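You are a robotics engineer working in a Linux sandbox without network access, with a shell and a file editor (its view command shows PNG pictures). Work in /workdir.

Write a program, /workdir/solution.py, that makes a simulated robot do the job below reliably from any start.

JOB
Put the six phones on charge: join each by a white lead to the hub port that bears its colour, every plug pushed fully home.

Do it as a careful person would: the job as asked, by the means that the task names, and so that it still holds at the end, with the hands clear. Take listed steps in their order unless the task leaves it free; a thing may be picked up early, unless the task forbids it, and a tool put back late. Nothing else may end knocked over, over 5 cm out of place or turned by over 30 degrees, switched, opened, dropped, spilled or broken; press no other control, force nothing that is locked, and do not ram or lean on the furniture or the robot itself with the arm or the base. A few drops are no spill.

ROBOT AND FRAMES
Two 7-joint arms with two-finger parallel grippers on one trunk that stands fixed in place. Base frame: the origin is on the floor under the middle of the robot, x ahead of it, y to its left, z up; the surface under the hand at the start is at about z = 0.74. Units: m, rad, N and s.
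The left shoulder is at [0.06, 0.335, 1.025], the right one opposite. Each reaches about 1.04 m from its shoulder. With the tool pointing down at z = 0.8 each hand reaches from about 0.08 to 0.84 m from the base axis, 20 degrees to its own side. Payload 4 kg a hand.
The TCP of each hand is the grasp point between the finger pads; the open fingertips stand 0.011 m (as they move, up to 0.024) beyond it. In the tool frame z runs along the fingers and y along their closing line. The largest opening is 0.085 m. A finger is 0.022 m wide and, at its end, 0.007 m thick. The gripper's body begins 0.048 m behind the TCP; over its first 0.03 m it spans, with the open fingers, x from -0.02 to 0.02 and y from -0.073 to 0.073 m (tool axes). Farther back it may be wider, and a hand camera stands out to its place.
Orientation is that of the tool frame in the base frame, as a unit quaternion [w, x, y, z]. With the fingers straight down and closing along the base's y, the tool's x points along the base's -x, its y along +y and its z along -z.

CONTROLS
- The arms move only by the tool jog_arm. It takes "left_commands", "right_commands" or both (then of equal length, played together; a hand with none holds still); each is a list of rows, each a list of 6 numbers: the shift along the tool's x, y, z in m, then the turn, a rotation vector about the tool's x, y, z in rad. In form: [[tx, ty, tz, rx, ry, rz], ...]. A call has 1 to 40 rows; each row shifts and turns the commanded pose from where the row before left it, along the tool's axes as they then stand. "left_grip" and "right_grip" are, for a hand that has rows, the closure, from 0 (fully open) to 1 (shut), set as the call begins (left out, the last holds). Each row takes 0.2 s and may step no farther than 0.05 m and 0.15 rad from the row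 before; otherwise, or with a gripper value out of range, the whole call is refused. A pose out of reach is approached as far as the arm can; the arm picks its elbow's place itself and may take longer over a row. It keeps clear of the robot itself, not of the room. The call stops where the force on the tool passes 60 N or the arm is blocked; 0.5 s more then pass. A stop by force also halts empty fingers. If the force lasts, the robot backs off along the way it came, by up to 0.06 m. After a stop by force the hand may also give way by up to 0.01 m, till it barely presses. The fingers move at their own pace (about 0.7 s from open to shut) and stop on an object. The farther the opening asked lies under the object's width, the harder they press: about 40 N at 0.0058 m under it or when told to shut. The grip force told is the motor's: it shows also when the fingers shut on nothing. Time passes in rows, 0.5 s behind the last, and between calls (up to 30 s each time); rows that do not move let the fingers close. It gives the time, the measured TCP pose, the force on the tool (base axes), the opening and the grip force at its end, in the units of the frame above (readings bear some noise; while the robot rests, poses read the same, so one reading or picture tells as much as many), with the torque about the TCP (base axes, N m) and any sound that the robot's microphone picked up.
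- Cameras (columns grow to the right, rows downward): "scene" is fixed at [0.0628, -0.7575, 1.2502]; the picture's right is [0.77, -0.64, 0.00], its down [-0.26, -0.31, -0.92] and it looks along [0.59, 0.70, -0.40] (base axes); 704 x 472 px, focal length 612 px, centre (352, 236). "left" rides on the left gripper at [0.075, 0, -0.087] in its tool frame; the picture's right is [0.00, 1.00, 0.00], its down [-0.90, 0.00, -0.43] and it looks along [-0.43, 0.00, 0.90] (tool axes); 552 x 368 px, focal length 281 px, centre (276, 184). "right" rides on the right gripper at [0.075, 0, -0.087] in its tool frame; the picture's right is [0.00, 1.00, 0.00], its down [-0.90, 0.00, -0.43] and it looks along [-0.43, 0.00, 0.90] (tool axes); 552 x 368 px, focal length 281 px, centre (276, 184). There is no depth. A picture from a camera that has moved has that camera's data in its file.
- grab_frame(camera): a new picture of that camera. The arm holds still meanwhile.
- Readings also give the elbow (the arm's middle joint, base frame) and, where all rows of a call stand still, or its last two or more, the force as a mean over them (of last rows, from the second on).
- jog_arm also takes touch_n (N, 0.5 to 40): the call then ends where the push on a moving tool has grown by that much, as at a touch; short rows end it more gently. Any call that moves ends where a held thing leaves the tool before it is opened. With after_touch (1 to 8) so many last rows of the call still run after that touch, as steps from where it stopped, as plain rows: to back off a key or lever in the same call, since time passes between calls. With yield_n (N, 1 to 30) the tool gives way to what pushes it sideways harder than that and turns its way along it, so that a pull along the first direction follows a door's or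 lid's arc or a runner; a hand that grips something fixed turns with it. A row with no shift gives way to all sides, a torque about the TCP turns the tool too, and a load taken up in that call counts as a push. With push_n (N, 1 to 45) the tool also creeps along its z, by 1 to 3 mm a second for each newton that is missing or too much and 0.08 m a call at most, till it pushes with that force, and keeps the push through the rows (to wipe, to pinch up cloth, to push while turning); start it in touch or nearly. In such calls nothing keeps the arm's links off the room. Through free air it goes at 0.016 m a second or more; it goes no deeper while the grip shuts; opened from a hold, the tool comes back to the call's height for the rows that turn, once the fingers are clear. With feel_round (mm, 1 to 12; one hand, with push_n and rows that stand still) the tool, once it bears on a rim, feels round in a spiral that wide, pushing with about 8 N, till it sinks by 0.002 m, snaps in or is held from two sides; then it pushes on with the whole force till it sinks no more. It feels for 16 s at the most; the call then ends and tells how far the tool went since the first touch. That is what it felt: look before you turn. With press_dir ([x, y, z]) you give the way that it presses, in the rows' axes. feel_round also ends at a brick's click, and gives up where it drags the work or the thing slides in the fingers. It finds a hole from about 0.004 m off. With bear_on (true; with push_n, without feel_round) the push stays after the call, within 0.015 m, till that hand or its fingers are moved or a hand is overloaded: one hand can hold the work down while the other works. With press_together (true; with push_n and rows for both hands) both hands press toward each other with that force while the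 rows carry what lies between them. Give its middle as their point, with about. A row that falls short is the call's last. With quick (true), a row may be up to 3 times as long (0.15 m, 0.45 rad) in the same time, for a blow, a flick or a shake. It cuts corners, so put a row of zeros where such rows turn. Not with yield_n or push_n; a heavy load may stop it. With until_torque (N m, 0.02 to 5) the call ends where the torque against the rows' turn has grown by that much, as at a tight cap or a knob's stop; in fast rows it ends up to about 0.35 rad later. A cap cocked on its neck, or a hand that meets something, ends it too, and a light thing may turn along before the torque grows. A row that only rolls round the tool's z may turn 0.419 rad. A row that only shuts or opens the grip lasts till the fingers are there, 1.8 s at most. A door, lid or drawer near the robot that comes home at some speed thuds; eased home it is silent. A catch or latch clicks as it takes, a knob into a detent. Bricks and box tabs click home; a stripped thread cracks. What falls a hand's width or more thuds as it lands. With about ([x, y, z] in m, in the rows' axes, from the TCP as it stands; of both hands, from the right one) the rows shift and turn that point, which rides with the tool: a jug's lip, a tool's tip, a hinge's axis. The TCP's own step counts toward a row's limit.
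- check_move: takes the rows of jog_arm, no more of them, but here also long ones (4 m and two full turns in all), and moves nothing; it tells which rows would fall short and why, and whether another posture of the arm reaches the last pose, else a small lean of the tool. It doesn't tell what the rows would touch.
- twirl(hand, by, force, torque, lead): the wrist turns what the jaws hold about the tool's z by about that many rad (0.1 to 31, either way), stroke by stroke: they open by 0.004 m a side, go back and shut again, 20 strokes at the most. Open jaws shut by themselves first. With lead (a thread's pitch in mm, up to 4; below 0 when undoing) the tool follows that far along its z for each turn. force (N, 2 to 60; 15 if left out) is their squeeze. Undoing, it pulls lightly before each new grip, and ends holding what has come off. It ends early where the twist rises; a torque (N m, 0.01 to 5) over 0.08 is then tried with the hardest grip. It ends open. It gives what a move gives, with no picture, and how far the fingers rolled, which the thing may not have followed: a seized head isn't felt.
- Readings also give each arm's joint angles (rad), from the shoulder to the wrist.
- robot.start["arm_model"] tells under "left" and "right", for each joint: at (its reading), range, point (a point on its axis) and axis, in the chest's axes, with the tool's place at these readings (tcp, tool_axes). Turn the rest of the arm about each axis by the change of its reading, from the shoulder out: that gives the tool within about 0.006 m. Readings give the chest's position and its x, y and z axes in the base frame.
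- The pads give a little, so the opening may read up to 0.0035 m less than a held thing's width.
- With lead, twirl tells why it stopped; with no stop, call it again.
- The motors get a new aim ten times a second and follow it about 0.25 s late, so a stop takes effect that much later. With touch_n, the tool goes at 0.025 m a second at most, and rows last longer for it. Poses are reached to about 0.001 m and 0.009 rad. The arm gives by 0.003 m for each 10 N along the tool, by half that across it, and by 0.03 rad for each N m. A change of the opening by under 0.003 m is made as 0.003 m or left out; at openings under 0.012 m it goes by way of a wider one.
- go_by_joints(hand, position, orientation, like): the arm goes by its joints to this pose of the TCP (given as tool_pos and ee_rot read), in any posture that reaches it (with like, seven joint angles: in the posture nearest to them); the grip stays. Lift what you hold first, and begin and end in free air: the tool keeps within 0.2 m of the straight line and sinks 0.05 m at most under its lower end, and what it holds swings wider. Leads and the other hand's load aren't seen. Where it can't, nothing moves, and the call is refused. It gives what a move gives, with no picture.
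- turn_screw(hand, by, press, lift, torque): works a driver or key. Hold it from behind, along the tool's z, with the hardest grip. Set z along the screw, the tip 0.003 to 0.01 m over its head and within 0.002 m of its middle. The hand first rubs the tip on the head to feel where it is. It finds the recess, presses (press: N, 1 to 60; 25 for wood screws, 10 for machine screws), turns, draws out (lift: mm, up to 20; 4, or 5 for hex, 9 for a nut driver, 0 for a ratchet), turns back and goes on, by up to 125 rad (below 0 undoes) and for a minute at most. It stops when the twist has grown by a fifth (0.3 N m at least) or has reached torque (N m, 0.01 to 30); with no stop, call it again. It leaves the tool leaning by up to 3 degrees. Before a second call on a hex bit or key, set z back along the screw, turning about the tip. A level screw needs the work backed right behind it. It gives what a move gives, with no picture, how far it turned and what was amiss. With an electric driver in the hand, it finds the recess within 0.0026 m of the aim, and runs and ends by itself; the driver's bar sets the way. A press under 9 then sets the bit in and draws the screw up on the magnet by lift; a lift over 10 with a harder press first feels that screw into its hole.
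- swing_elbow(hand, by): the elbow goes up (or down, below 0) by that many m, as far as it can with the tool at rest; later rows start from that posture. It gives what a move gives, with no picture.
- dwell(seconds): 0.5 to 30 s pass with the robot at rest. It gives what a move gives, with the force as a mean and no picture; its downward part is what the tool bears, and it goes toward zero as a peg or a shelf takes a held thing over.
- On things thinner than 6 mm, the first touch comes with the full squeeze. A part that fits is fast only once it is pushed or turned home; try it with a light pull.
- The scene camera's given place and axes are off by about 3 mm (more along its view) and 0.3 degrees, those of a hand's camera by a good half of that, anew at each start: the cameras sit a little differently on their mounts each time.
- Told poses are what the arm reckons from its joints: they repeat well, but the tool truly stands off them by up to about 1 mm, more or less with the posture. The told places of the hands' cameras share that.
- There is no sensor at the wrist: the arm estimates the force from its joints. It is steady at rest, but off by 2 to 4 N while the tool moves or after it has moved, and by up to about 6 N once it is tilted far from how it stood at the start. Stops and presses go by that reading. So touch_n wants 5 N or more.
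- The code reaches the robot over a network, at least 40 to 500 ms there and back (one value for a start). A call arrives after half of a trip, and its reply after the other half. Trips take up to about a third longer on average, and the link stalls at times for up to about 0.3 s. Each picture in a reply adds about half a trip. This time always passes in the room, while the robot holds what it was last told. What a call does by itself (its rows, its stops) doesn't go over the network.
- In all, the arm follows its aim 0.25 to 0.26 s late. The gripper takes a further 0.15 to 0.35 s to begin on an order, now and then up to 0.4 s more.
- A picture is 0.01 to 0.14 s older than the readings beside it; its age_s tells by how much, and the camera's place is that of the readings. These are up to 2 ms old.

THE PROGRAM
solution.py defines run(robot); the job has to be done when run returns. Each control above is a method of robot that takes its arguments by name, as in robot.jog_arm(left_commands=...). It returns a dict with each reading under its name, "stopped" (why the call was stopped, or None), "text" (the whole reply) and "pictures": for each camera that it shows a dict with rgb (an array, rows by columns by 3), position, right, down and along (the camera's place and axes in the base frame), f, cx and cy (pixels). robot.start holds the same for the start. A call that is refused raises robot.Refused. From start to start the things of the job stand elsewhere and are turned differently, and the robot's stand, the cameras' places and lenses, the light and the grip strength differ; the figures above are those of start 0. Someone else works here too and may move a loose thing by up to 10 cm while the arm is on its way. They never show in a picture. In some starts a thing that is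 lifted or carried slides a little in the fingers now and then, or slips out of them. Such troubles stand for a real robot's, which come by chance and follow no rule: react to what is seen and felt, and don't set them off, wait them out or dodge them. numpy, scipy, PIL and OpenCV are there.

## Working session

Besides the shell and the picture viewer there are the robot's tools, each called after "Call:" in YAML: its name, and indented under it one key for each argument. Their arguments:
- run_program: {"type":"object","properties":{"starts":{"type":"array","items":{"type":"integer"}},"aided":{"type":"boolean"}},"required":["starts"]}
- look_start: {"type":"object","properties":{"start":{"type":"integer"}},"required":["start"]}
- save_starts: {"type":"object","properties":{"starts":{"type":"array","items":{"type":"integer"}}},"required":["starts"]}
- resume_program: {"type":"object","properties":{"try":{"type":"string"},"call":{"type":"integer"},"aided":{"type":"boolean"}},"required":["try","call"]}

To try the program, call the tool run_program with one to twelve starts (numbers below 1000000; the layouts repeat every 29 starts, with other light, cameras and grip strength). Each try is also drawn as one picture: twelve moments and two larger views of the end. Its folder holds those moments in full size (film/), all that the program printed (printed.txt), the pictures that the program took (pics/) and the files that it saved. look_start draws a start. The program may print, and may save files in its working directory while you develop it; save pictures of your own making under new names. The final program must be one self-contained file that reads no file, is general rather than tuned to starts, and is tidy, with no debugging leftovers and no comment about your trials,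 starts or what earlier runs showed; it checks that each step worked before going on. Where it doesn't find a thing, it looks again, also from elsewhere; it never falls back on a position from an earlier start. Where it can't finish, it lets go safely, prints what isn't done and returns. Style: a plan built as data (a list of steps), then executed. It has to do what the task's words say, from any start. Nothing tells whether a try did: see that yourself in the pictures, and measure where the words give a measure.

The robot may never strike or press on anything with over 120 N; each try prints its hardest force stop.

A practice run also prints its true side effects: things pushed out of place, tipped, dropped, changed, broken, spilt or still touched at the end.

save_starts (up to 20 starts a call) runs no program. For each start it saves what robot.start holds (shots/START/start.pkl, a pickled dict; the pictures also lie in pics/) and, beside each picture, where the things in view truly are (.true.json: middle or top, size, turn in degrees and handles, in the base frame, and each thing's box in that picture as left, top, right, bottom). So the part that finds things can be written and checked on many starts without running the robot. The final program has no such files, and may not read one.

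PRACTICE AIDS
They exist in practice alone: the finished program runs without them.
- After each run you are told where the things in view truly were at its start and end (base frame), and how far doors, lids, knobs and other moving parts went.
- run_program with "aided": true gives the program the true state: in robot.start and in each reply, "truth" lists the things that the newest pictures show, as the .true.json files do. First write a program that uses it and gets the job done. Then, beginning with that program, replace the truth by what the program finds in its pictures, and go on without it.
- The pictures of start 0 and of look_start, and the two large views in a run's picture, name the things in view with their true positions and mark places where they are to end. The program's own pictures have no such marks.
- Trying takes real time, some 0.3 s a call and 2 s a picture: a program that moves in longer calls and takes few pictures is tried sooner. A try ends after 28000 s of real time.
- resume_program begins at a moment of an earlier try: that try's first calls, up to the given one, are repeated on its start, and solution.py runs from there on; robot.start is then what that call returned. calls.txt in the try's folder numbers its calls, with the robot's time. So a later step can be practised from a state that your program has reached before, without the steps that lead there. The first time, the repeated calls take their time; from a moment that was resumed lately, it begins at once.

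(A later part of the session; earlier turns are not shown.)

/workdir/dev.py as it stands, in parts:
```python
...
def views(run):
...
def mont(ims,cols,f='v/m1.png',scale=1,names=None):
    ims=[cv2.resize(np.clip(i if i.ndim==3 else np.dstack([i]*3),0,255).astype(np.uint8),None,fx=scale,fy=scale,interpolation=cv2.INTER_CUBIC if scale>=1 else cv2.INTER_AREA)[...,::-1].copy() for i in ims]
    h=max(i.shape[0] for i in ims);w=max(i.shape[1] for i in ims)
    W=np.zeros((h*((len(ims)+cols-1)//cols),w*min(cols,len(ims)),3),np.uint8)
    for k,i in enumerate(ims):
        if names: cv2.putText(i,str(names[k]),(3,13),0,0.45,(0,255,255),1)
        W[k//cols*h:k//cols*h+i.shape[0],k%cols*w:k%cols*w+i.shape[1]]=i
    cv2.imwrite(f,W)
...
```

Call:
run_program:
  starts: [0,1,2]
  aided: true

```text
start 0: the program ran to its end; ended at 1021 s after 618 calls; force stops 0; side effects: charge lead a is still touched; charge lead is still touched; picture: runs/016_start0/film.png
truly, at the start (base frame, m): white charging lead middle [0.623, 0.325, 0.742]; large lead plug middle [0.748, 0.356, 0.744], turned -85.0 degrees; small lead plug middle [0.751, 0.314, 0.743], turned -85.0 degrees; white charging lead middle [0.611, 0.237, 0.742]; large lead plug middle [0.735, 0.205, 0.744], turned -114.0 degrees; small lead plug middle [0.718, 0.167, 0.743], turned -114.0 degrees; white charging lead middle [0.465, 0.127, 0.742]; large lead plug middle [0.585, 0.161, 0.744], turned -75.0 degrees; small lead plug middle [0.596, 0.12, 0.743], turned -75.0 degrees; white charging lead middle [0.64, -0.23, 0.744]; large lead plug middle [0.744, -0.152, 0.744], turned -89.0 degrees; small lead plug middle [0.744, -0.194, 0.743], turned -89.0 degrees; white charging lead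 middle [0.658, -0.397, 0.745]; large lead plug middle [0.784, -0.367, 0.744], turned -94.0 degrees; small lead plug middle [0.781, -0.409, 0.743], turned -94.0 degrees; white charging lead middle [0.585, -0.422, 0.742]
truly, at the end (base frame, m): white charging lead middle [0.377, 0.157, 1.033]; large lead plug middle [0.425, 0.122, 1.187], turned -180.0 degrees; small lead plug middle [0.33, 0.179, 0.813], turned 99.0 degrees; white charging lead middle [0.646, 0.065, 0.851]; large lead plug middle [0.522, 0.055, 0.793], turned -91.0 degrees; small lead plug middle [0.662, 0.039, 0.93], turned -87.0 degrees; white charging lead middle [0.465, 0.127, 0.742]; large lead plug middle [0.585, 0.161, 0.744], turned -75.0 degrees; small lead plug middle [0.596, 0.12, 0.743], turned -75.0 degrees; white charging lead middle [0.64, -0.23, 0.744]; large lead plug middle [0.744, -0.152, 0.744], turned -89.0 degrees; small lead plug middle [0.744, -0.194, 0.743], turned -89.0 degrees; white charging lead middle [0.658, -0.397, 0.745]; large lead plug middle [0.784, -0.367, 0.744], turned -94.0 degrees; small lead plug middle [0.781, -0.409, 0.743], turned -94.0 degrees; white charging lead middle [0.585, -0.422, 0.742]
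] [ 0.8 -0.1  1.1]
   touch [ 1.3 -0.9 -0.2] [0.4 2.  0.9]
    held 0.62 err [-1.2 -0.3  1.6] yaw 0 tilt 2 89
   grip [ 5.1 -0.5  3.4] [ -2.8 -11.5  -0.6]
   aim [ 2.1 -0.6 -1.2]
    push [-0.2  0.1  0.2] [-0.3 -0.6  3.5] 4.5
    push [0.9 0.2 0.1] [-0.3 -1.8  8.4] 9.4
    push [1.1 0.6 0.1] [-0.6 -2.9 11.7] 12.7
    push [1.9 0.6 0. ] [-0.5 -4.2 16.6] 17.6
    eased [-0.1  0.1  0.2] [ 0.3 -1.3  3.1]
   touch [-0.3  0.2  0.1] [-0.6  0.5 -0.5]
    held 0.62 err [-2.6  0.5 -0.1] yaw 0 tilt 2 87
   grip [ 3.8 -0.6  1.6] [-2.8 -9.3 -0.8]
   aim [ 1.7 -0.7 -1.7]
    push [1.  0.2 0. ] [-0.5 -1.   1.5] 3.7
    push [1.5 0.4 0. ] [-0.1 -2.3  5.4] 7.6
    push [ 2.   0.1 -0.1] [-0.3 -2.6  9.8] 12.0
    push [ 3.  -0.2 -0.1] [ 0.1 -2.4 14. ] 16.2
    eased [ 0.9 -0.2  0.1] [ 1.9 -0.8  0.3]
   touch [ 0.6 -0.2  0.4] [0.9 1.  0.4]
    held 0.64 err [-1.2 -0.2  5.9] yaw 0 tilt 6 85
   grip [ 2.6 -0.8  8.4] [-3.7 -3.2 -1. ]
   aim [ 4.6 -3.5  6.9]
    push [-0.1  0.3  0.1] [1.8 0.9 3.1] 2.3
    push [0.4 0.3 0.2] [1.3 0.1 6.7] 5.9
    push [2.1 0.2 0. ] [ 0.2 -2.2 10.7] 9.9
    push [2.4 1.  0.2] [ 0.7 -2.6 15.5] 14.7
    eased [0.3 0.3 0.2] [ 1.4 -0.1 -2.2]
SETBACK the plug did not go in 773.8
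   fits [0.85, 0.83, 0.85, 0.86, 0.58, 0.66]
   hang off [ 31.  40. -12.] yaw 86 tilt 19 right 807.2
    far 0 err [ 0.4  0.5 -1.2] yaw 2 tilt 17 19
    near 0.24 err [ 63.5 -66.7   7. ] yaw -20 tilt 15 17
SETBACK the hanging plug was lost from sight 830.5
   fits [0.83, 0.83, 0.83, 0.83, 0.75, 0.84]
   hang off [ 16.  52. -21.] yaw 88 tilt 19 right 852.3
    far 0 err [ 0.1  1.6 -0.8] yaw 4 tilt 19 19
    near 0.35
    near 0.39 err [ 58.7 -55.8   8.9] yaw 7 tilt 13 19
   width 0.0
SETBACK the fingers missed the hanging plug 880.2
   fits [0.91, 0.9, 0.91, 0.55, 0.89, 0.91]
   hang off [ 10.  57. -25.] yaw 86 tilt 19 right 902.2
    far 0 err [0.1 0.7 0.3] yaw 3 tilt 17 19
    near 0.4
    near 0.35
SETBACK the hanging plug was lost from sight 927.0
   fits [0.86, 0.86, 0.85, 0.71, 0.84, 0.86]
   hang off [  6.  60. -25.] yaw 85 tilt 19 right 949.3
    far 0 err [-0.2  1.  -0.9] yaw 2 tilt 16 19
    near 0.26 err [ 65.9 -69.4 -16.2] yaw 7 tilt 18 17
SETBACK the hanging plug was lost from sight 972.3
   fits [0.83, 0.84, 0.83, 0.87, 0.87, 0.81]
   hang off [  5.  61. -26.] yaw 85 tilt 19 right 993.8
    far 0 err [ 0.   0.8 -0.3] yaw 3 tilt 17 19
    near 0.39 err [ 59.1 -69.4 -13.3] yaw 21 tilt 16 15
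    near 0.46
   width 0.0
SETBACK the fingers missed the hanging plug 1021.0

start 1: the program ran to its end; ended at 812 s after 426 calls; force stops 0; side effects: charge lead a is still touched; picture: runs/016_start1/film.png
truly, at the start (base frame, m): white charging lead middle [0.549, 0.336, 0.742]; large lead plug middle [0.656, 0.311, 0.744], turned -135.0 degrees; small lead plug middle [0.668, 0.261, 0.743], turned -110.0 degrees; white charging lead middle [0.482, 0.346, 0.743]; large lead plug middle [0.601, 0.308, 0.744], turned -116.0 degrees; small lead plug middle [0.588, 0.269, 0.743], turned -115.0 degrees; white charging lead middle [0.404, 0.138, 0.742]; large lead plug middle [0.522, 0.179, 0.744], turned -73.0 degrees; small lead plug middle [0.534, 0.139, 0.743], turned -73.0 degrees; white charging lead middle [0.509, -0.294, 0.743]; large lead plug middle [0.634, -0.297, 0.744], turned -97.0 degrees; small lead plug middle [0.632, -0.34, 0.743], turned -98.0 degrees; white charging lead middle [0.457, -0.279, 0.744]; large lead plug middle [0.586, -0.271, 0.744], turned -95.0 degrees; small lead plug middle [0.58, -0.307, 0.743], turned -95.0 degrees; white charging lead middle [0.385, -0.456, 0.742]
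truly, at the end (base frame, m): white charging lead middle [0.549, 0.336, 0.742]; large lead plug middle [0.656, 0.311, 0.744], turned -135.0 degrees; small lead plug middle [0.668, 0.261, 0.743], turned -110.0 degrees; white charging lead middle [0.482, 0.346, 0.743]; large lead plug middle [0.601, 0.308, 0.744], turned -116.0 degrees; small lead plug middle [0.588, 0.269, 0.743], turned -115.0 degrees; white charging lead middle [0.348, 0.217, 1.035]; large lead plug middle [0.322, 0.245, 1.197], turned -180.0 degrees; small lead plug middle [0.348, 0.206, 0.82], turned 120.0 degrees; white charging lead middle [0.509, -0.294, 0.743]; large lead plug middle [0.634, -0.297, 0.744], turned -97.0 degrees; small lead plug middle [0.632, -0.34, 0.743], turned -98.0 degrees; white charging lead middle [0.457, -0.279, 0.744]; large lead plug middle [0.586, -0.271, 0.744], turned -95.0 degrees; small lead plug middle [0.58, -0.307, 0.743], turned -95.0 degrees; white charging lead middle [0.385, -0.456, 0.742]
 [ -1.7 -29.2   0.4]
   aim [-2.1  0.2 -2.1]
    push [-0.7  0.1 -0.5] [-0.6  0.8  3.5] 2.2
    push [-0.3 -0.2 -0.3] [-0.9 -0.4  9. ] 7.7
    push [ 0.  -0.2 -0.3] [-0.9 -2.4 12.8] 11.5
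    push [ 1.5  0.1 -0.3] [-1.6 -3.2 18.4] 17.1
    eased [-0.1 -0.  -0.3] [-0.3  0.9  3.2]
   touch [0.3 0.2 0. ] [ 1.4 -0.9  1.8]
    held 0.57 err [ 4.6  0.6 -3.7] yaw -1 tilt 0 87
   grip [  6.6  -0.1 -10.3] [ -1.5 -29.1   0.6]
   aim None
    push [ 0.6 -0.2 -0.5] [ 0.7 -0.2  2.7] 2.2
    push [ 1.2 -0.1 -0.6] [ 0.  -1.6  7.7] 7.2
    push [ 1.  -0.2 -0.7] [-0.4 -2.6 13.4] 12.9
    push [ 1.9 -0.4 -0.8] [-0.4 -3.8 18.5] 18.0
    eased [ 0.4 -0.3 -0.5] [ 0.1 -0.5  2.7]
   touch [ 1.1 -0.4 -0.5] [-0.4 -0.7  1.5]
    held 0.59 err [ 6.2  0.1 -5.9] yaw -1 tilt 1 87
   grip [  7.7  -0.1 -11.5] [ -1.4 -28.4   0.6]
   aim [-5.4 -1.1 -1.8]
    push [ 0.3  0.2 -0.6] [1.8 0.3 1.9] 1.7
    push [ 0.8  0.6 -0.6] [ 0.7 -1.7  8.3] 8.1
    push [ 1.1  0.2 -0.6] [-0.3 -2.7 13. ] 12.8
    push [ 1.1  0.3 -0.6] [-0.4 -3.8 17. ] 16.8
    eased [ 0.2  0.4 -0.6] [ 1.  -0.4  4.6]
   touch [ 0.2 -0.2 -1.1] [ 0.6 -0.8  2. ]
    held 0.58 err [ 6.6  0.7 -4.9] yaw 0 tilt 0 86
   grip [  7.4  -0.2 -10.9] [ -1.4 -28.1   0.6]
   aim [-5.3 -1.2 -0.5]
    push [-0.5 -0.1 -0.4] [ 0.8 -1.1  3.3] 3.7
    push [-0.2 -0.1 -0.5] [ 0.1 -1.5  7.4] 7.8
    push [ 0.6 -0.2 -0.7] [-1.2 -2.8 13.5] 13.9
    push [ 1.5 -0.1 -0.4] [-1.6 -3.  17.4] 17.8
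    eased [-0.4 -0.1 -0.5] [ 1.  -1.4  3.7]
SETBACK the plug did not go in 608.2
   fits []
   hang off [26. 45.  8.] yaw -60 tilt 50 right 647.3
   USING TRUTH
    near 0.36 err [-0.3  0.2  5.5] yaw -2 tilt 5 50
    near 0.3 err [-2.2  0.1  2.8] yaw -1 tilt 11 50
SETBACK the hanging plug was lost from sight 669.1
   fits [0.42, 0.45, 0.42, 0.39, 0.41, 0.39]
   hang off [26. 45.  8.] yaw -60 tilt 50 right 695.4
    far 0 err [-53.7  30.6  32.1] yaw -14 tilt 29 50
   USING TRUTH
    near 0.33 err [-0.1  0.7  0.9] yaw -1 tilt 11 50
SETBACK the hanging plug was lost from sight 716.4
   fits [0.73, 0.7, 0.58, 0.69, 0.46, 0.59]
   hang off [26. 45.  8.] yaw -60 tilt 50 right 742.2
    far 0 err [-0.2 10.  -6. ] yaw 19 tilt 45 50
   USING TRUTH
    near 0.31 err [ 1.9 -0.5  0.2] yaw 0 tilt 10 50
SETBACK the hanging plug was lost from sight 763.0
   fits []
   hang off [26. 45.  8.] yaw -60 tilt 50 right 788.7
   USING TRUTH
    near 0.4 err [-0.9  0.   5.1] yaw 0 tilt 8 50
    near 0.24 err [1.4 1.4 9.1] yaw 0 tilt 7 50
SETBACK the hanging plug was lost from sight 811.7

start 2: the program ran to its end; ended at 140 s after 62 calls; force stops 0; side effects: charge lead a is still touched; charge lead b is still touched; picture: runs/016_start2/film.png
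truly, at the start (base frame, m): white charging lead middle [0.503, 0.407, 0.742]; large lead plug middle [0.631, 0.402, 0.744], turned -102.0 degrees; small lead plug middle [0.622, 0.361, 0.743], turned -102.0 degrees; white charging lead middle [0.552, 0.293, 0.742]; large lead plug middle [0.679, 0.312, 0.744], turned -91.0 degrees; small lead plug middle [0.678, 0.27, 0.743], turned -91.0 degrees; white charging lead middle [0.545, 0.178, 0.742]; large lead plug middle [0.668, 0.199, 0.744], turned -83.0 degrees; small lead plug middle [0.673, 0.157, 0.743], turned -83.0 degrees; white charging lead middle [0.557, -0.319, 0.744]; large lead plug middle [0.666, -0.254, 0.744], turned -69.0 degrees; small lead plug middle [0.676, -0.275, 0.744], turned -63.0 degrees; white charging lead middle [0.578, -0.299, 0.743]; large lead plug middle [0.697, -0.345, 0.744], turned -115.0 degrees; small lead plug middle [0.679, -0.379, 0.744], turned -116.0 degrees; white charging lead middle [0.476, -0.331, 0.744]
truly, at the end (base frame, m): white charging lead middle [0.503, 0.407, 0.742]; large lead plug middle [0.631, 0.402, 0.744], turned -102.0 degrees; small lead plug middle [0.622, 0.361, 0.743], turned -102.0 degrees; white charging lead middle [0.43, -0.318, 0.909]; large lead plug middle [0.382, -0.204, 0.788], turned 160.0 degrees; small lead plug middle [0.383, -0.406, 0.984], turned 0.0 degrees; white charging lead middle [0.545, 0.178, 0.742]; large lead plug middle [0.668, 0.199, 0.744], turned -83.0 degrees; small lead plug middle [0.673, 0.157, 0.743], turned -83.0 degrees; white charging lead middle [0.557, -0.319, 0.744]; large lead plug middle [0.666, -0.254, 0.744], turned -69.0 degrees; small lead plug middle [0.676, -0.275, 0.744], turned -63.0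 degrees; white charging lead middle [0.578, -0.299, 0.743]; large lead plug middle [0.697, -0.345, 0.744], turned -115.0 degrees; small lead plug middle [0.679, -0.379, 0.744], turned -116.0 degrees; white charging lead middle [0.476, -0.331, 0.744]
  plugs left [(array([0.679, 0.312]), 0, 0.98, 0.0, np.float64(-1.51)), (array([0.668, 0.198]), 6, 0.96, 0.0, np.float64(-1.44)), (array([0.631, 0.402]), -11, 0.93, 0.0, np.float64(-1.33))]
   fits [0.81, 0.8, 0.81, 0.81, 0.81, 0.81]
   hang off [-5.  1.  1.] yaw 9 tilt 1 right 77.0
    far 0 err [-0.2 -1.6  0.6] yaw 0 tilt 0 1
    near 0.69 err [ 1.3 -8.7  4.6] yaw 0 tilt 5 1
    near 0.76 err [ 0.7 -4.6  1.1] yaw 0 tilt 5 1
    held 0.69 err [-0.1 -1.9 -1.1] yaw 0 tilt 8 1
   grip [  6.5  -0.2 -10.4] [ 0.4 -3.1 -0. ]
   fits [0.84, 0.81, 0.69, 0.81, 0.69, 0.82]
   hang off [ 11. -40. -24.] yaw -21 tilt 13 left 127.1
    far 0 err [-0.3 -1.2 -0. ] yaw 3 tilt 12 13
    near 0.85 err [-0.2 -0.   1.4] yaw 2 tilt 12 13
    near 0.7 err [-0.3 -0.8 -0.1] yaw 4 tilt 14 14
    held 0.74 err [-1.  -4.2 -2.9] yaw 1 tilt 15 14
   grip [ 9.3 -0.  -6.7] [-1.1  2.9 -0.1]
SETBACK the hands are in each other's way 140.3
SETBACK the hands are in each other's way 140.3
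SETBACK the hands are in each other's way 140.3
SETBACK the hands are in each other's way 140.3
SETBACK the hands are in each other's way 140.3
SETBACK the hands are in each other's way 140.3
SETBACK the hands are in each other's way 140.3
```

```bash
cd /workdir && head -120 runs/016_start0/printed.txt | cut -c1-150
```

```text
  plugs left [(array([0.736, 0.206]), -24, 0.98, 0.0, np.float64(-1.53)), (array([0.748, 0.359]), 6, 0.94, 0.0, np.float64(-1.3)), (array([0.584, 0.16
   fits [0.81, 0.7, 0.8, 0.81, 0.79, 0.63]
   hang off [-9. -4.  1.] yaw 10 tilt 2 right 73.6
    far 0 err [-0.2 -2.6  2.8] yaw 1 tilt 1 2
    near 0.79 err [ 0.9 -4.4  2.8] yaw 4 tilt 3 1
    near 0.75 err [0.3 0.5 0.5] yaw 4 tilt 3 1
    held 0.69 err [ 1.3 -2.9  0.9] yaw 3 tilt 8 1
   grip [ 2.2 -0.  -5.7] [ 0.5 -9.8  0.1]
   fits [0.87, 0.87, 0.87, 0.87, 0.87, 0.87]
   hang off [ 11. -36. -28.] yaw -24 tilt 18 left 115.2
    far 0 err [-0.8 -0.1 -0.5] yaw 3 tilt 17 18
    near 0.89 err [0.2 1.5 1.3] yaw 3 tilt 16 18
    near 0.73 err [-0.8 -1.7 -1.2] yaw 2 tilt 19 18
    held 0.77 err [-0.5 -2.2 -2.9] yaw 2 tilt 17 18
   grip [ 6.1  0.3 -7. ] [-0.5  0.5 -0.1]
   fits [0.9, 0.9, 0.9, 0.9, 0.9, 0.9]
   hang off [  9. -40. -30.] yaw -23 tilt 17 left 141.4
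    far 0 err [-0.5  1.3  0.8] yaw 1 tilt 17 17
    near 0.9 err [0.  0.8 0.6] yaw 0 tilt 17 17
    near 0.86 err [-0.4 -0.6 -0.3] yaw 0 tilt 17 17
    held 0.73 err [-1.3 -3.7 -3.6] yaw 0 tilt 17 17
   grip [ 5.   0.4 -7.1] [-0.2  0.1 -0.1]
    held 0.74 err [-4.9 -0.   3. ] yaw 0 tilt 1 8
   grip [ 0.7 -0.1 -4.5] [ 0.5 -8.6  0. ]
    held 0.75 err [-5.5  0.9  2.3] yaw 1 tilt 0 7
   grip [ 0.8 -0.  -4.4] [ 0.6 -8.7  0. ]
   hole [-2.9 -1.1  3.1]
   touch [ 0.5 -0.   1.8] [ 1.2  0.6 -0.3]
    held 0.74 err [-5.4  0.5  2.8] yaw 1 tilt 1 7
   grip [ 0.6  0.  -4.5] [ 0.7 -8.8  0.1]
   aim [-1.9  0.9  1.8]
    push [-0.7 -0.3 -0.3] [ 1.  -0.9  1.7] 3.1
    push [ 0.4 -0.3 -0.6] [-0.6 -0.4  5.8] 7.2
    push [ 1.2 -0.4 -0.7] [-0.6 -2.1  9.9] 11.3
    push [ 1.4 -0.4 -0.8] [-2.6 -3.4 14.2] 15.6
    eased [ 0.1 -0.  -0.8] [0.5 0.2 1.9]
   touch [-0. -0. -0.] [2.4 0.  0. ]
    held 0.73 err [-5.2  0.1  2.6] yaw 0 tilt 1 7
   grip [ 0.8  0.  -4.3] [ 0.7 -9.3  0.1]
   aim [ 0.7 -0.1  0.2]
    push [ 0.6 -0.3 -0. ] [1.4 0.2 4.2] 3.3
    push [ 0.6 -0.3 -0.5] [0.8 0.1 7.1] 6.2
    push [ 0.4 -0.3 -0.8] [ 1.3 -0.3 10.4] 9.5
    push [ 1.8 -0.3 -0.7] [ 1.  -2.2 13.7] 12.8
    push [ 2.2 -0.4 -0.8] [-0.1 -2.8 17.5] 16.6
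    eased [ 0.5 -0.3 -0.9] [ 2.4 -0.6  1. ]
   touch [ 0.5  0.6 -0. ] [ 0.9 -0.1 -1.2]
    held 0.71 err [-4.7 -0.2  3.1] yaw 0 tilt 2 10
   grip [ 0.7  0.1 -4.5] [ 0.6 -6.9  0. ]
   aim [-1.4 -0.1 -0.2]
    push [ 0.4  0.7 -0.1] [-1.2 -0.1  2. ] 3.9
    push [ 1.4  0.6 -0. ] [-1.8 -0.8  5.6] 7.5
    push [ 1.7  0.5 -0.1] [-1.  -0.8  8.9] 10.8
    push [ 1.9  0.5 -0.2] [-2.7 -1.7 13.4] 15.3
    eased [ 0.7  0.6 -0.5] [-0.4  0.7  1.6]
   touch [ 0.6 -0.3 -0.1] [ 0.8 -0.7 -1. ]
    held 0.71 err [-2.   0.7  0.6] yaw 0 tilt 1 8
   grip [ 3.2  0.1 -6.5] [ 0.6 -5.8 -0. ]
   aim [ 3.2  0.2 -2.2]
    push [ 0.2 -0.3  0.2] [1.9 1.2 0.7] 3.2
    push [-0.  -0.3 -1.1] [2.4 0.1 4.2] 6.7
    push [ 0.7 -0.3 -0.7] [ 0.5 -1.5  8.3] 10.8
    push [ 1.6 -0.3 -0.9] [ 0.5 -2.5 12.3] 14.8
    eased [ 0.4 -0.4 -0.9] [ 1.6 -0.2  0.8]
   touch [0.7 0.5 0.2] [1.  0.  0.3]
    held 0.71 err [-4.8  0.1  1.4] yaw 1 tilt 0 6
   grip [ 1.1  0.  -4.8] [ 0.7 -5.2  0. ]
   aim None
    push [ 0.8 -0.7  1.6] [ 1.2 -1.5  4. ] 4.7
    push [ 1.5 -0.7  1.5] [ 0.9 -2.1  8.4] 9.1
    push [ 2.  -0.6  1.5] [ 0.3 -3.2 12.2] 12.9
    push [ 2.  -0.6  1.4] [ 0.7 -3.9 16.6] 17.3
    eased [ 0.6 -0.5  1.6] [ 0.5 -1.6  1.3]
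   touch [ 0.4 -0.3  1.4] [ 1.1 -0.2 -1. ]
    held 0.72 err [-6.   0.6  2.7] yaw 1 tilt 1 5
   grip [ 0.2 -0.  -4.4] [ 0.7 -6.1  0. ]
   aim [-2.   0.1  1.9]
    push [0.3 0.6 0.2] [ 0.6 -0.2  1.7] 2.6
    push [ 1.4  0.6 -0.3] [ 0.1 -0.8  5.6] 6.5
    push [ 1.1  0.5 -0.3] [ 0.  -0.9  9.6] 10.5
    push [ 1.3  0.3 -0.4] [-1.3 -2.1 14.2] 15.1
    eased [ 1.6  0.5 -0.4] [-0.2 -0.4  2.4]
   touch [0.4 0.3 0.2] [ 0.3 -0.2  0.5]
    held 0.71 err [-5.7  0.1  1.9] yaw 0 tilt 0 8
   grip [ 0.2 -0.  -4.6] [ 0.4 -5.9 -0. ]
   aim [ 0.4 -0.  -0.1]
    push [ 0.9 -0.3  0.1] [-0.3 -0.2  2.8] 2.7
    push [ 1.1 -0.4  0.1] [-0.1 -0.6  6.6] 6.5
    push [ 1.5 -0.4  0. ] [-0.1 -1.2 10.9] 10.8
    push [ 1.9 -0.5 -0.2] [-1.  -1.3 14.5] 14.4
    eased [ 1.1 -0.2 -0.2] [0.4 0.4 3. ]
   touch [0.7 0.4 0.1] [ 0.   2.3 -0.5]
    held 0.71 err [-5.4  0.4  2.9] yaw 0 tilt 1 7
   grip [-0.  -0.1 -4.2] [ 0.5 -6.3 -0. ]
   aim [-1.3 -0.   0.6]
    push [-0.2  1.4 -0.2] [ 0.1 -0.6  1.8] 3.6
    push [ 0.1  1.2 -0.3] [-0.6  0.3  5.8] 7.6
    push [ 1.3  1.2 -0. ] [-1.8 -0.3  9.7] 11.5
    push [ 1.4  1.2 -0. ] [-3.3 -1.1 14.1] 15.9
    eased [-0.1  1.4 -0.3] [-0.5  0.5  1.1]
SETBACK the plug did not go in 292.8
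    held 0.77 err [-5.1  0.7  2.5] yaw 0 tilt 0 8
   grip [-0.1 -0.1 -4.2] [ 0.2 -6.4 -0.1]
    held 0.73 err [-4.4  0.7  1.8] yaw 0 tilt 2 8
   grip [ 1.   0.  -5.3] [ 0.3 -8.4 -0.1]
   hole [-1.7 -1.1  2.1]
   touch [0.4 0.2 1.9] [ 0.9  2.1 -0.2]
    held 0.72 err [-3.3  1.1  0.6] yaw 1 tilt 2 10
   grip [ 2.  -0.2 -5.8] [ 0.5 -6.7 -0.1]
   aim [-1.5 -0.2  1.3]
    push [ 1.1 -0.2 -0.1] [0.2 1.4 2.6] 4.1
    push [ 1.1 -0.  -1.2] [ 0.2 -0.1  5.6] 7.1
    push [ 1.8 -0.1 -2.2] [ 0.8 -0.2  7.2] 8.7
    push [ 1.9 -0.  -3. ] [ 0.4 -1.1  9.8] 11.3
    push [ 2.3  0.3 -4.9] [-0.7 -1.9 13.6] 15.1
   heard snap jog_arm 312.5
    push [ 2.3  0.4 -6.1] [-1.9 -3.2 16.7] 18.2
    push [ 2.5  0.5 -6.2] [-3.  -4.  20.9] 22.4
    eased [ 1.5  0.4 -6.2] [1.1 0.4 1.8]
    held 0.71 err [ 5.3 -0.7 -3. ] yaw 1 tilt 1 0
```

View /workdir/runs/016_start0/film.png

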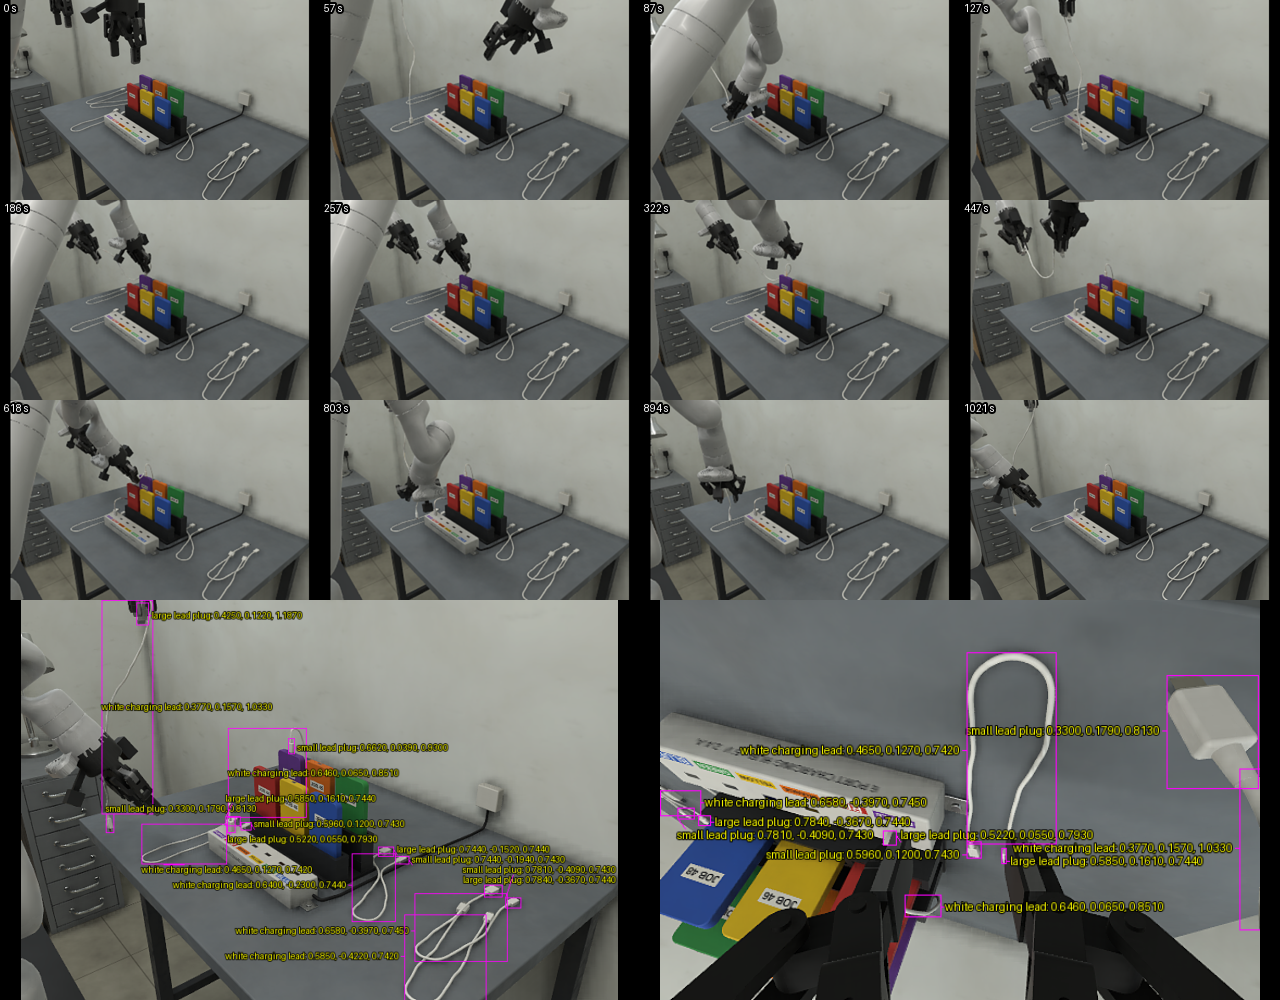

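```bash
cd /workdir && cat > t12.py <<'EOF'
from dev import *
run=sys.argv[1];a,b=int(sys.argv[2]),int(sys.argv[3])
V=[v for v in views('runs/'+run) if a<=v[0]<=b]
print([(v[0],v[1][0],v[3]['t']) for v in V])
ims=[v[2].rgb[135:265,231:321] for v in V[:12]]
mont(ims,6,scale=2.5,names=[v[0] for v in V])
EOF
python3 t12.py 016_start0 75 215; cat runs/016_start0/calls.txt | sed -n 60,100p | cut -c1-110; python3 - <<'EOF'
import sys;sys.path.insert(0,'/workdir')
from dev import *
V=views('/workdir/runs/016_start0')
for x in V[20][4]:
    if 'small' in x['name'] or 'phone' in x['name']: print(x)
EOF
```

```text
[(76, 'l', 147.9), (78, 'l', 149.5), (88, 'r', 173.9), (90, 'r', 176.5), (95, 'r', 182.8), (107, 'r', 196.9), (120, 'r', 212.8), (132, 'r', 227.4), (144, 'r', 242.1), (156, 'r', 256.1), (168, 'r', 270.1), (180, 'r', 284.5), (191, 'r', 296.8), (193, 'r', 298.2), (198, 'r', 304.2), (208, 'r', 315.2), (211, 'r', 317.8)]
60 123.3 s grab_frame
61 125.2 s go_by_joints
62 126.0 s go_by_joints
63 127.3 s jog_arm
64 128.4 s jog_arm
65 129.6 s jog_arm
66 132.8 s go_by_joints
67 137.4 s dwell
68 137.5 s grab_frame
69 139.8 s go_by_joints
70 141.4 s dwell
71 141.4 s grab_frame
72 146.2 s go_by_joints
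73 146.2 s grab_frame
74 147.9 s jog_arm
75 148.0 s grab_frame
76 149.5 s jog_arm
77 149.6 s grab_frame
78 152.7 s go_by_joints
79 157.1 s go_by_joints
80 162.5 s go_by_joints
81 164.5 s go_by_joints
82 166.6 s go_by_joints
83 170.2 s go_by_joints
84 172.2 s go_by_joints
85 173.9 s go_by_joints
86 174.0 s grab_frame
87 176.5 s go_by_joints
88 176.6 s grab_frame
89 177.9 s jog_arm
90 180.7 s jog_arm
91 181.8 s jog_arm
92 182.8 s jog_arm
93 182.8 s grab_frame
94 183.9 s jog_arm
95 185.1 s jog_arm
96 186.2 s jog_arm
97 187.4 s jog_arm
98 188.5 s jog_arm
99 189.7 s jog_arm
100 191.0 s jog_arm
{'name': 'small lead plug', 'centre': [0.424, -0.118, 1.177], 'size': [0.012, 0.007, 0.036], 'yaw': -1.0, 'tilt': 29, 'foot_top_z': [1.159, 1.194]}
{'name': 'small lead plug', 'centre': [0.596, 0.12, 0.743], 'size': [0.012, 0.007, 0.036], 'yaw': -75.0, 'tilt': 90, 'foot_top_z': [0.74, 0.747]}
{'name': 'small lead plug', 'centre': [0.744, -0.194, 0.743], 'size': [0.012, 0.007, 0.036], 'yaw': -89.0, 'tilt': 90, 'foot_top_z': [0.74, 0.747]}
{'name': 'small lead plug', 'centre': [0.781, -0.409, 0.743], 'size': [0.012, 0.007, 0.036], 'yaw': -94.0, 'tilt': 90, 'foot_top_z': [0.74, 0.747]}
```

View /workdir/v/m1.png

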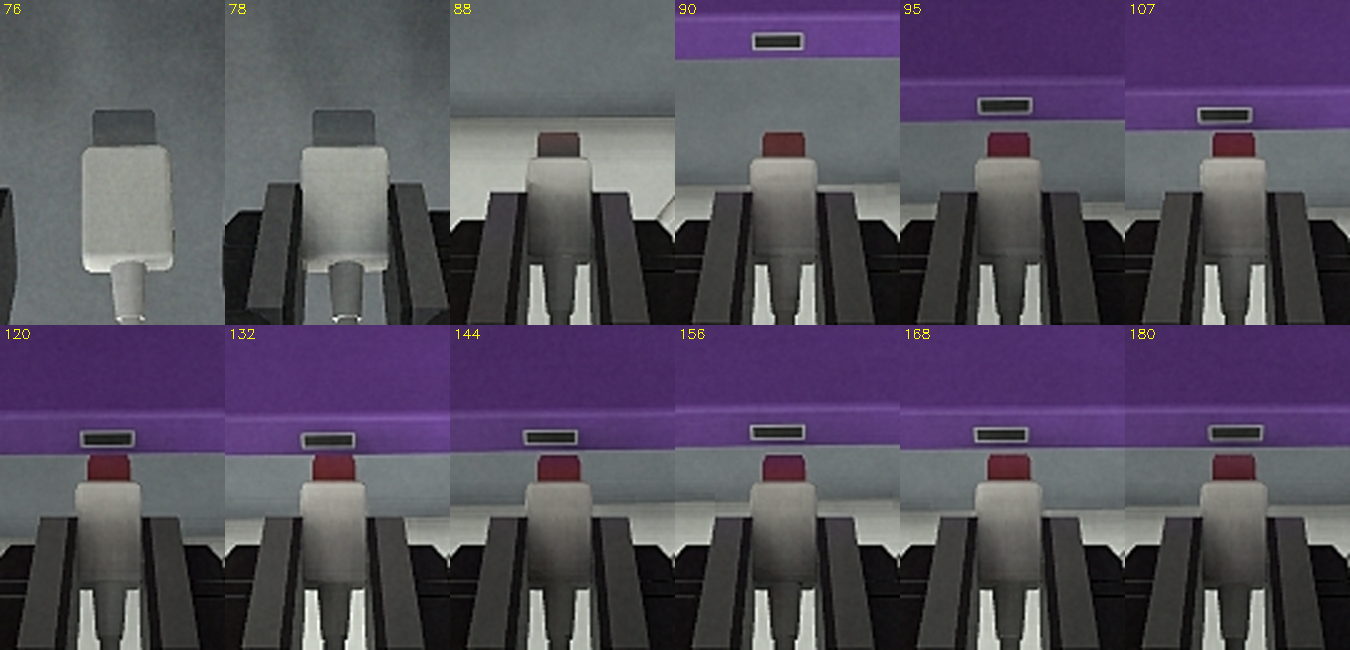

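```bash
cd /workdir && sed -n 121,185p runs/016_start0/printed.txt | cut -c1-120 | grep -v "^   grip"; echo ======; head -30 runs/016_start1/printed.txt | cut -c1-120;  python3 - <<'EOF'
import sys;sys.path.insert(0,'/workdir')
from dev import *
V=views('/workdir/runs/016_start0')
A=[v for v in V if 395<v[3]['t']<520 and v[1]=='right']
V=views('/workdir/runs/016_start1')
B=[v for v in V if v[1]=='right']
print([(v[0],v[3]['t']) for v in A],[(v[0],v[3]['t']) for v in B])
ims=[v[2].rgb[90:330,176:376] for v in A[:8]+B[:8]+B[-4:-2]]
mont(ims,6,scale=1.1,names=[v[0] for v in A[:8]+B[:8]+B[-4:-2]])
EOF
```

```text
    held 0.69 err [ 3.4 -0.5 -1.7] yaw 1 tilt 1 1
   hole [-1.4 -1.   3.5]
   touch [-0.6  0.2 -2.2] [ 0.1 -0.5  1. ]
    held 0.66 err [ 4.3 -0.6 -1.3] yaw 1 tilt 8 1
   aim [ 3.7 -0.1 -2.4]
    push [ 0.8 -0.2 -0.1] [-0.1  0.2  4.6] 3.9
    push [ 0.6 -0.3 -0.1] [-2.3  1.8 12.1] 11.4
    push [ 0.4 -0.4 -0.2] [-4.1  3.2 19.3] 18.6
    eased [ 0.9 -0.3 -0.1] [0.6 0.1 3.1]
   touch [ 0.3 -0.2  0.2] [0.3 0.  1.5]
    held 0.66 err [-1.4 -0.2  0.6] yaw 1 tilt 8 10
   aim [-5.3  0.   2.7]
    push [ 0.7 -0.2 -1. ] [1.7 1.  4.4] 3.0
    push [ 0.5 -0.1 -2.2] [-1.   1.5 10. ] 8.6
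    push [ 0.6 -0.1 -3.8] [-2.1  2.4 13.3] 11.9
    push [ 0.4 -0.  -5.8] [-3.   3.2 16.5] 15.1
   heard snap jog_arm 367.2
    push [ 0.7 -0.2 -9. ] [-3.5  3.1 18.8] 17.4
    push [ 0.7 -0.3 -9. ] [-5.8  4.8 27. ] 25.6
    eased [ 0.9 -0.2 -9. ] [-0.4  1.2  7.5]
DONE purple 375.5
  plugs left [(array([0.584, 0.16 ]), 15, 0.94, 0.0, np.float64(-1.16)), (array([0.748, 0.359]), 6, 0.93, 0.0, np.float6
   fits []
   hang off [-6.  4.  3.] yaw 9 tilt 0 right 426.6
   USING TRUTH
    near 0.77 err [ 1.7 -5.2  3.7] yaw 0 tilt 6 1
    near 0.75 err [ 0.7 -1.1  1.2] yaw 1 tilt 6 1
    held 0.65 err [ 1.4 -4.6  2.1] yaw 0 tilt 3 1
   fits [0.91, 0.91, 0.91, 0.9, 0.9, 0.91]
   hang off [  8. -36. -23.] yaw -21 tilt 19 left 467.8
    far 0 err [-0.7  0.9  0.8] yaw 2 tilt 19 19
    near 0.9 err [-0.5  1.   0.6] yaw 1 tilt 19 19
    near 0.83 err [-0.6  0.3  0.1] yaw 1 tilt 18 19
    held 0.74 err [-1.  -1.4 -2.3] yaw 1 tilt 17 19
    held 0.7 err [-4.4  0.8  1.2] yaw 0 tilt 2 3
    held 0.73 err [-6.9  0.   3. ] yaw 0 tilt 8 5
   hole [-0.7  0.1 -0.6]
   touch [0.4 0.4 3. ] [ 1.8  2.  -1.9]
    held 0.67 err [-5.9  0.5  2.7] yaw 0 tilt 0 13
   aim [-3.   0.5  2.4]
    push [-0.2  0.2 -0.2] [1.4 0.1 1.9] 3.7
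    push [ 0.9  0.4 -0.4] [ 0.9 -0.6  5.7] 7.5
    push [ 2.1  0.3 -0.6] [ 0.6 -0.5 10.7] 12.5
    push [ 2.3  0.2 -0.6] [ 0.6 -1.5 14.8] 16.6
    eased [ 1.   0.3 -0.7] [1.1 0.4 3.1]
   touch [0.3 0.  0.1] [ 0.9  0.5 -0.8]
    held 0.65 err [-5.4  0.4  2.5] yaw 0 tilt 3 12
   aim [-0.4 -0.3 -0.3]
    push [-0.2  1.   0. ] [ 1.3 -0.3  2.2] 3.1
    push [ 0.3  0.9 -0.9] [-0.2 -0.7  6.7] 7.6
    push [ 0.3  1.1 -0.9] [-0.1 -1.7 10.2] 11.1
    push [ 1.5  0.9 -1. ] [-0.7 -1.8 15.3] 16.2
    eased [-0.1  0.8 -0.7] [1.5 0.3 2.6]
   touch [ 0.6  0.1 -0.2] [ 1.7 -0.6  0. ]
    held 0.72 err [-4.7  0.3  1.7] yaw 0 tilt 1 9
======
  plugs left [(array([0.655, 0.312]), -43, 0.97, 0.0, np.float64(-1.45)), (array([0.601, 0.309]), -26, 0.96, 0.17, np.fl
   fits [0.76, 0.76, 0.75, 0.69, 0.66, 0.75]
   hang off [-5. -1.  1.] yaw 5 tilt 6 right 84.7
    far 0 err [ 0.2 -5.7  5.6] yaw 2 tilt 6 6
   USING TRUTH
    near 0.69 err [ 0.6 -5.3  1.7] yaw 1 tilt 9 6
    near 0.84 err [ 0.7 -5.3  1.5] yaw 1 tilt 9 6
    held 0.68 err [-0.1  1.3 -0.8] yaw 2 tilt 9 6
   grip [ 4.8  0.4 -7.5] [-1.7  2.4 -0.1]
   fits [0.89, 0.89, 0.88, 0.85, 0.89, 0.89]
   hang off [ -0. -45. -20.] yaw -14 tilt 14 left 138.7
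    far 0 err [-0.2  0.5  0.1] yaw 3 tilt 12 14
    near 0.94 err [-0.2 -0.8 -0.8] yaw 2 tilt 12 14
    near 0.85 err [-0.4  0.6 -0.3] yaw 1 tilt 12 13
    held 0.79 err [-0.6 -3.4 -2.5] yaw 1 tilt 16 14
   grip [ 1.5  0.1 -6.2] [ 0.4  4.9 -0.1]
    held 0.65 err [-2.5  0.8 -0.5] yaw 0 tilt 4 6
   grip [ 2.9  0.1 -6.8] [-0.1 -1.5  0. ]
    held 0.71 err [-0.4 -0.6  0.3] yaw 0 tilt 3 9
   grip [ 4.6  0.4 -7.3] [-0.3  1.   0. ]
   hole [ 0.8 -1.6 -2.2]
   touch [0.3 0.7 0.8] [1.2 0.3 2.2]
    held 0.68 err [ 0.2 -0.4 -0.1] yaw 0 tilt 18 7
   grip [ 3.2  0.3 -5.7] [ 0.2 18.6 -0.1]
   aim [-2.   1.5  1.9]
    push [ 0.5  0.2 -1. ] [ 0.6 -0.8  3. ] 0.8
    push [ 0.3  0.1 -1.1] [-0.1 -1.7  9.2] 7.0
    push [ 1.1  0.2 -1.2] [-0.2 -2.4 14.7] 12.5
    push [ 1.3  0.3 -1.3] [-1.  -4.1 19.7] 17.5
    push [ 1.2  0.4 -1.5] [-2.1 -5.  24.9] 22.7
[(275, 422.0), (278, 426.6), (280, 430.5), (282, 432.1), (284, 433.6), (313, 496.2), (315, 497.9), (320, 503.8), (332, 518.6)] [(2, 0.0), (33, 79.0), (36, 84.7), (38, 91.0), (40, 92.8), (42, 94.7), (71, 167.6), (73, 169.3), (78, 176.4), (100, 208.7), (121, 238.7), (141, 266.8), (161, 294.6), (181, 322.6), (201, 350.6), (220, 377.2), (249, 426.7), (252, 431.9), (256, 455.0), (258, 457.1), (260, 459.1), (264, 469.0), (266, 470.9), (271, 478.0), (291, 505.9), (303, 522.1), (314, 536.6), (325, 550.4), (337, 566.6), (349, 582.8), (361, 598.5), (379, 631.9), (382, 647.3), (385, 665.6), (387, 667.5), (393, 679.2), (396, 695.4), (399, 714.8), (405, 726.0), (408, 742.2), (411, 761.3), (417, 772.5), (420, 788.7), (423, 807.0), (425, 810.0)]
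```

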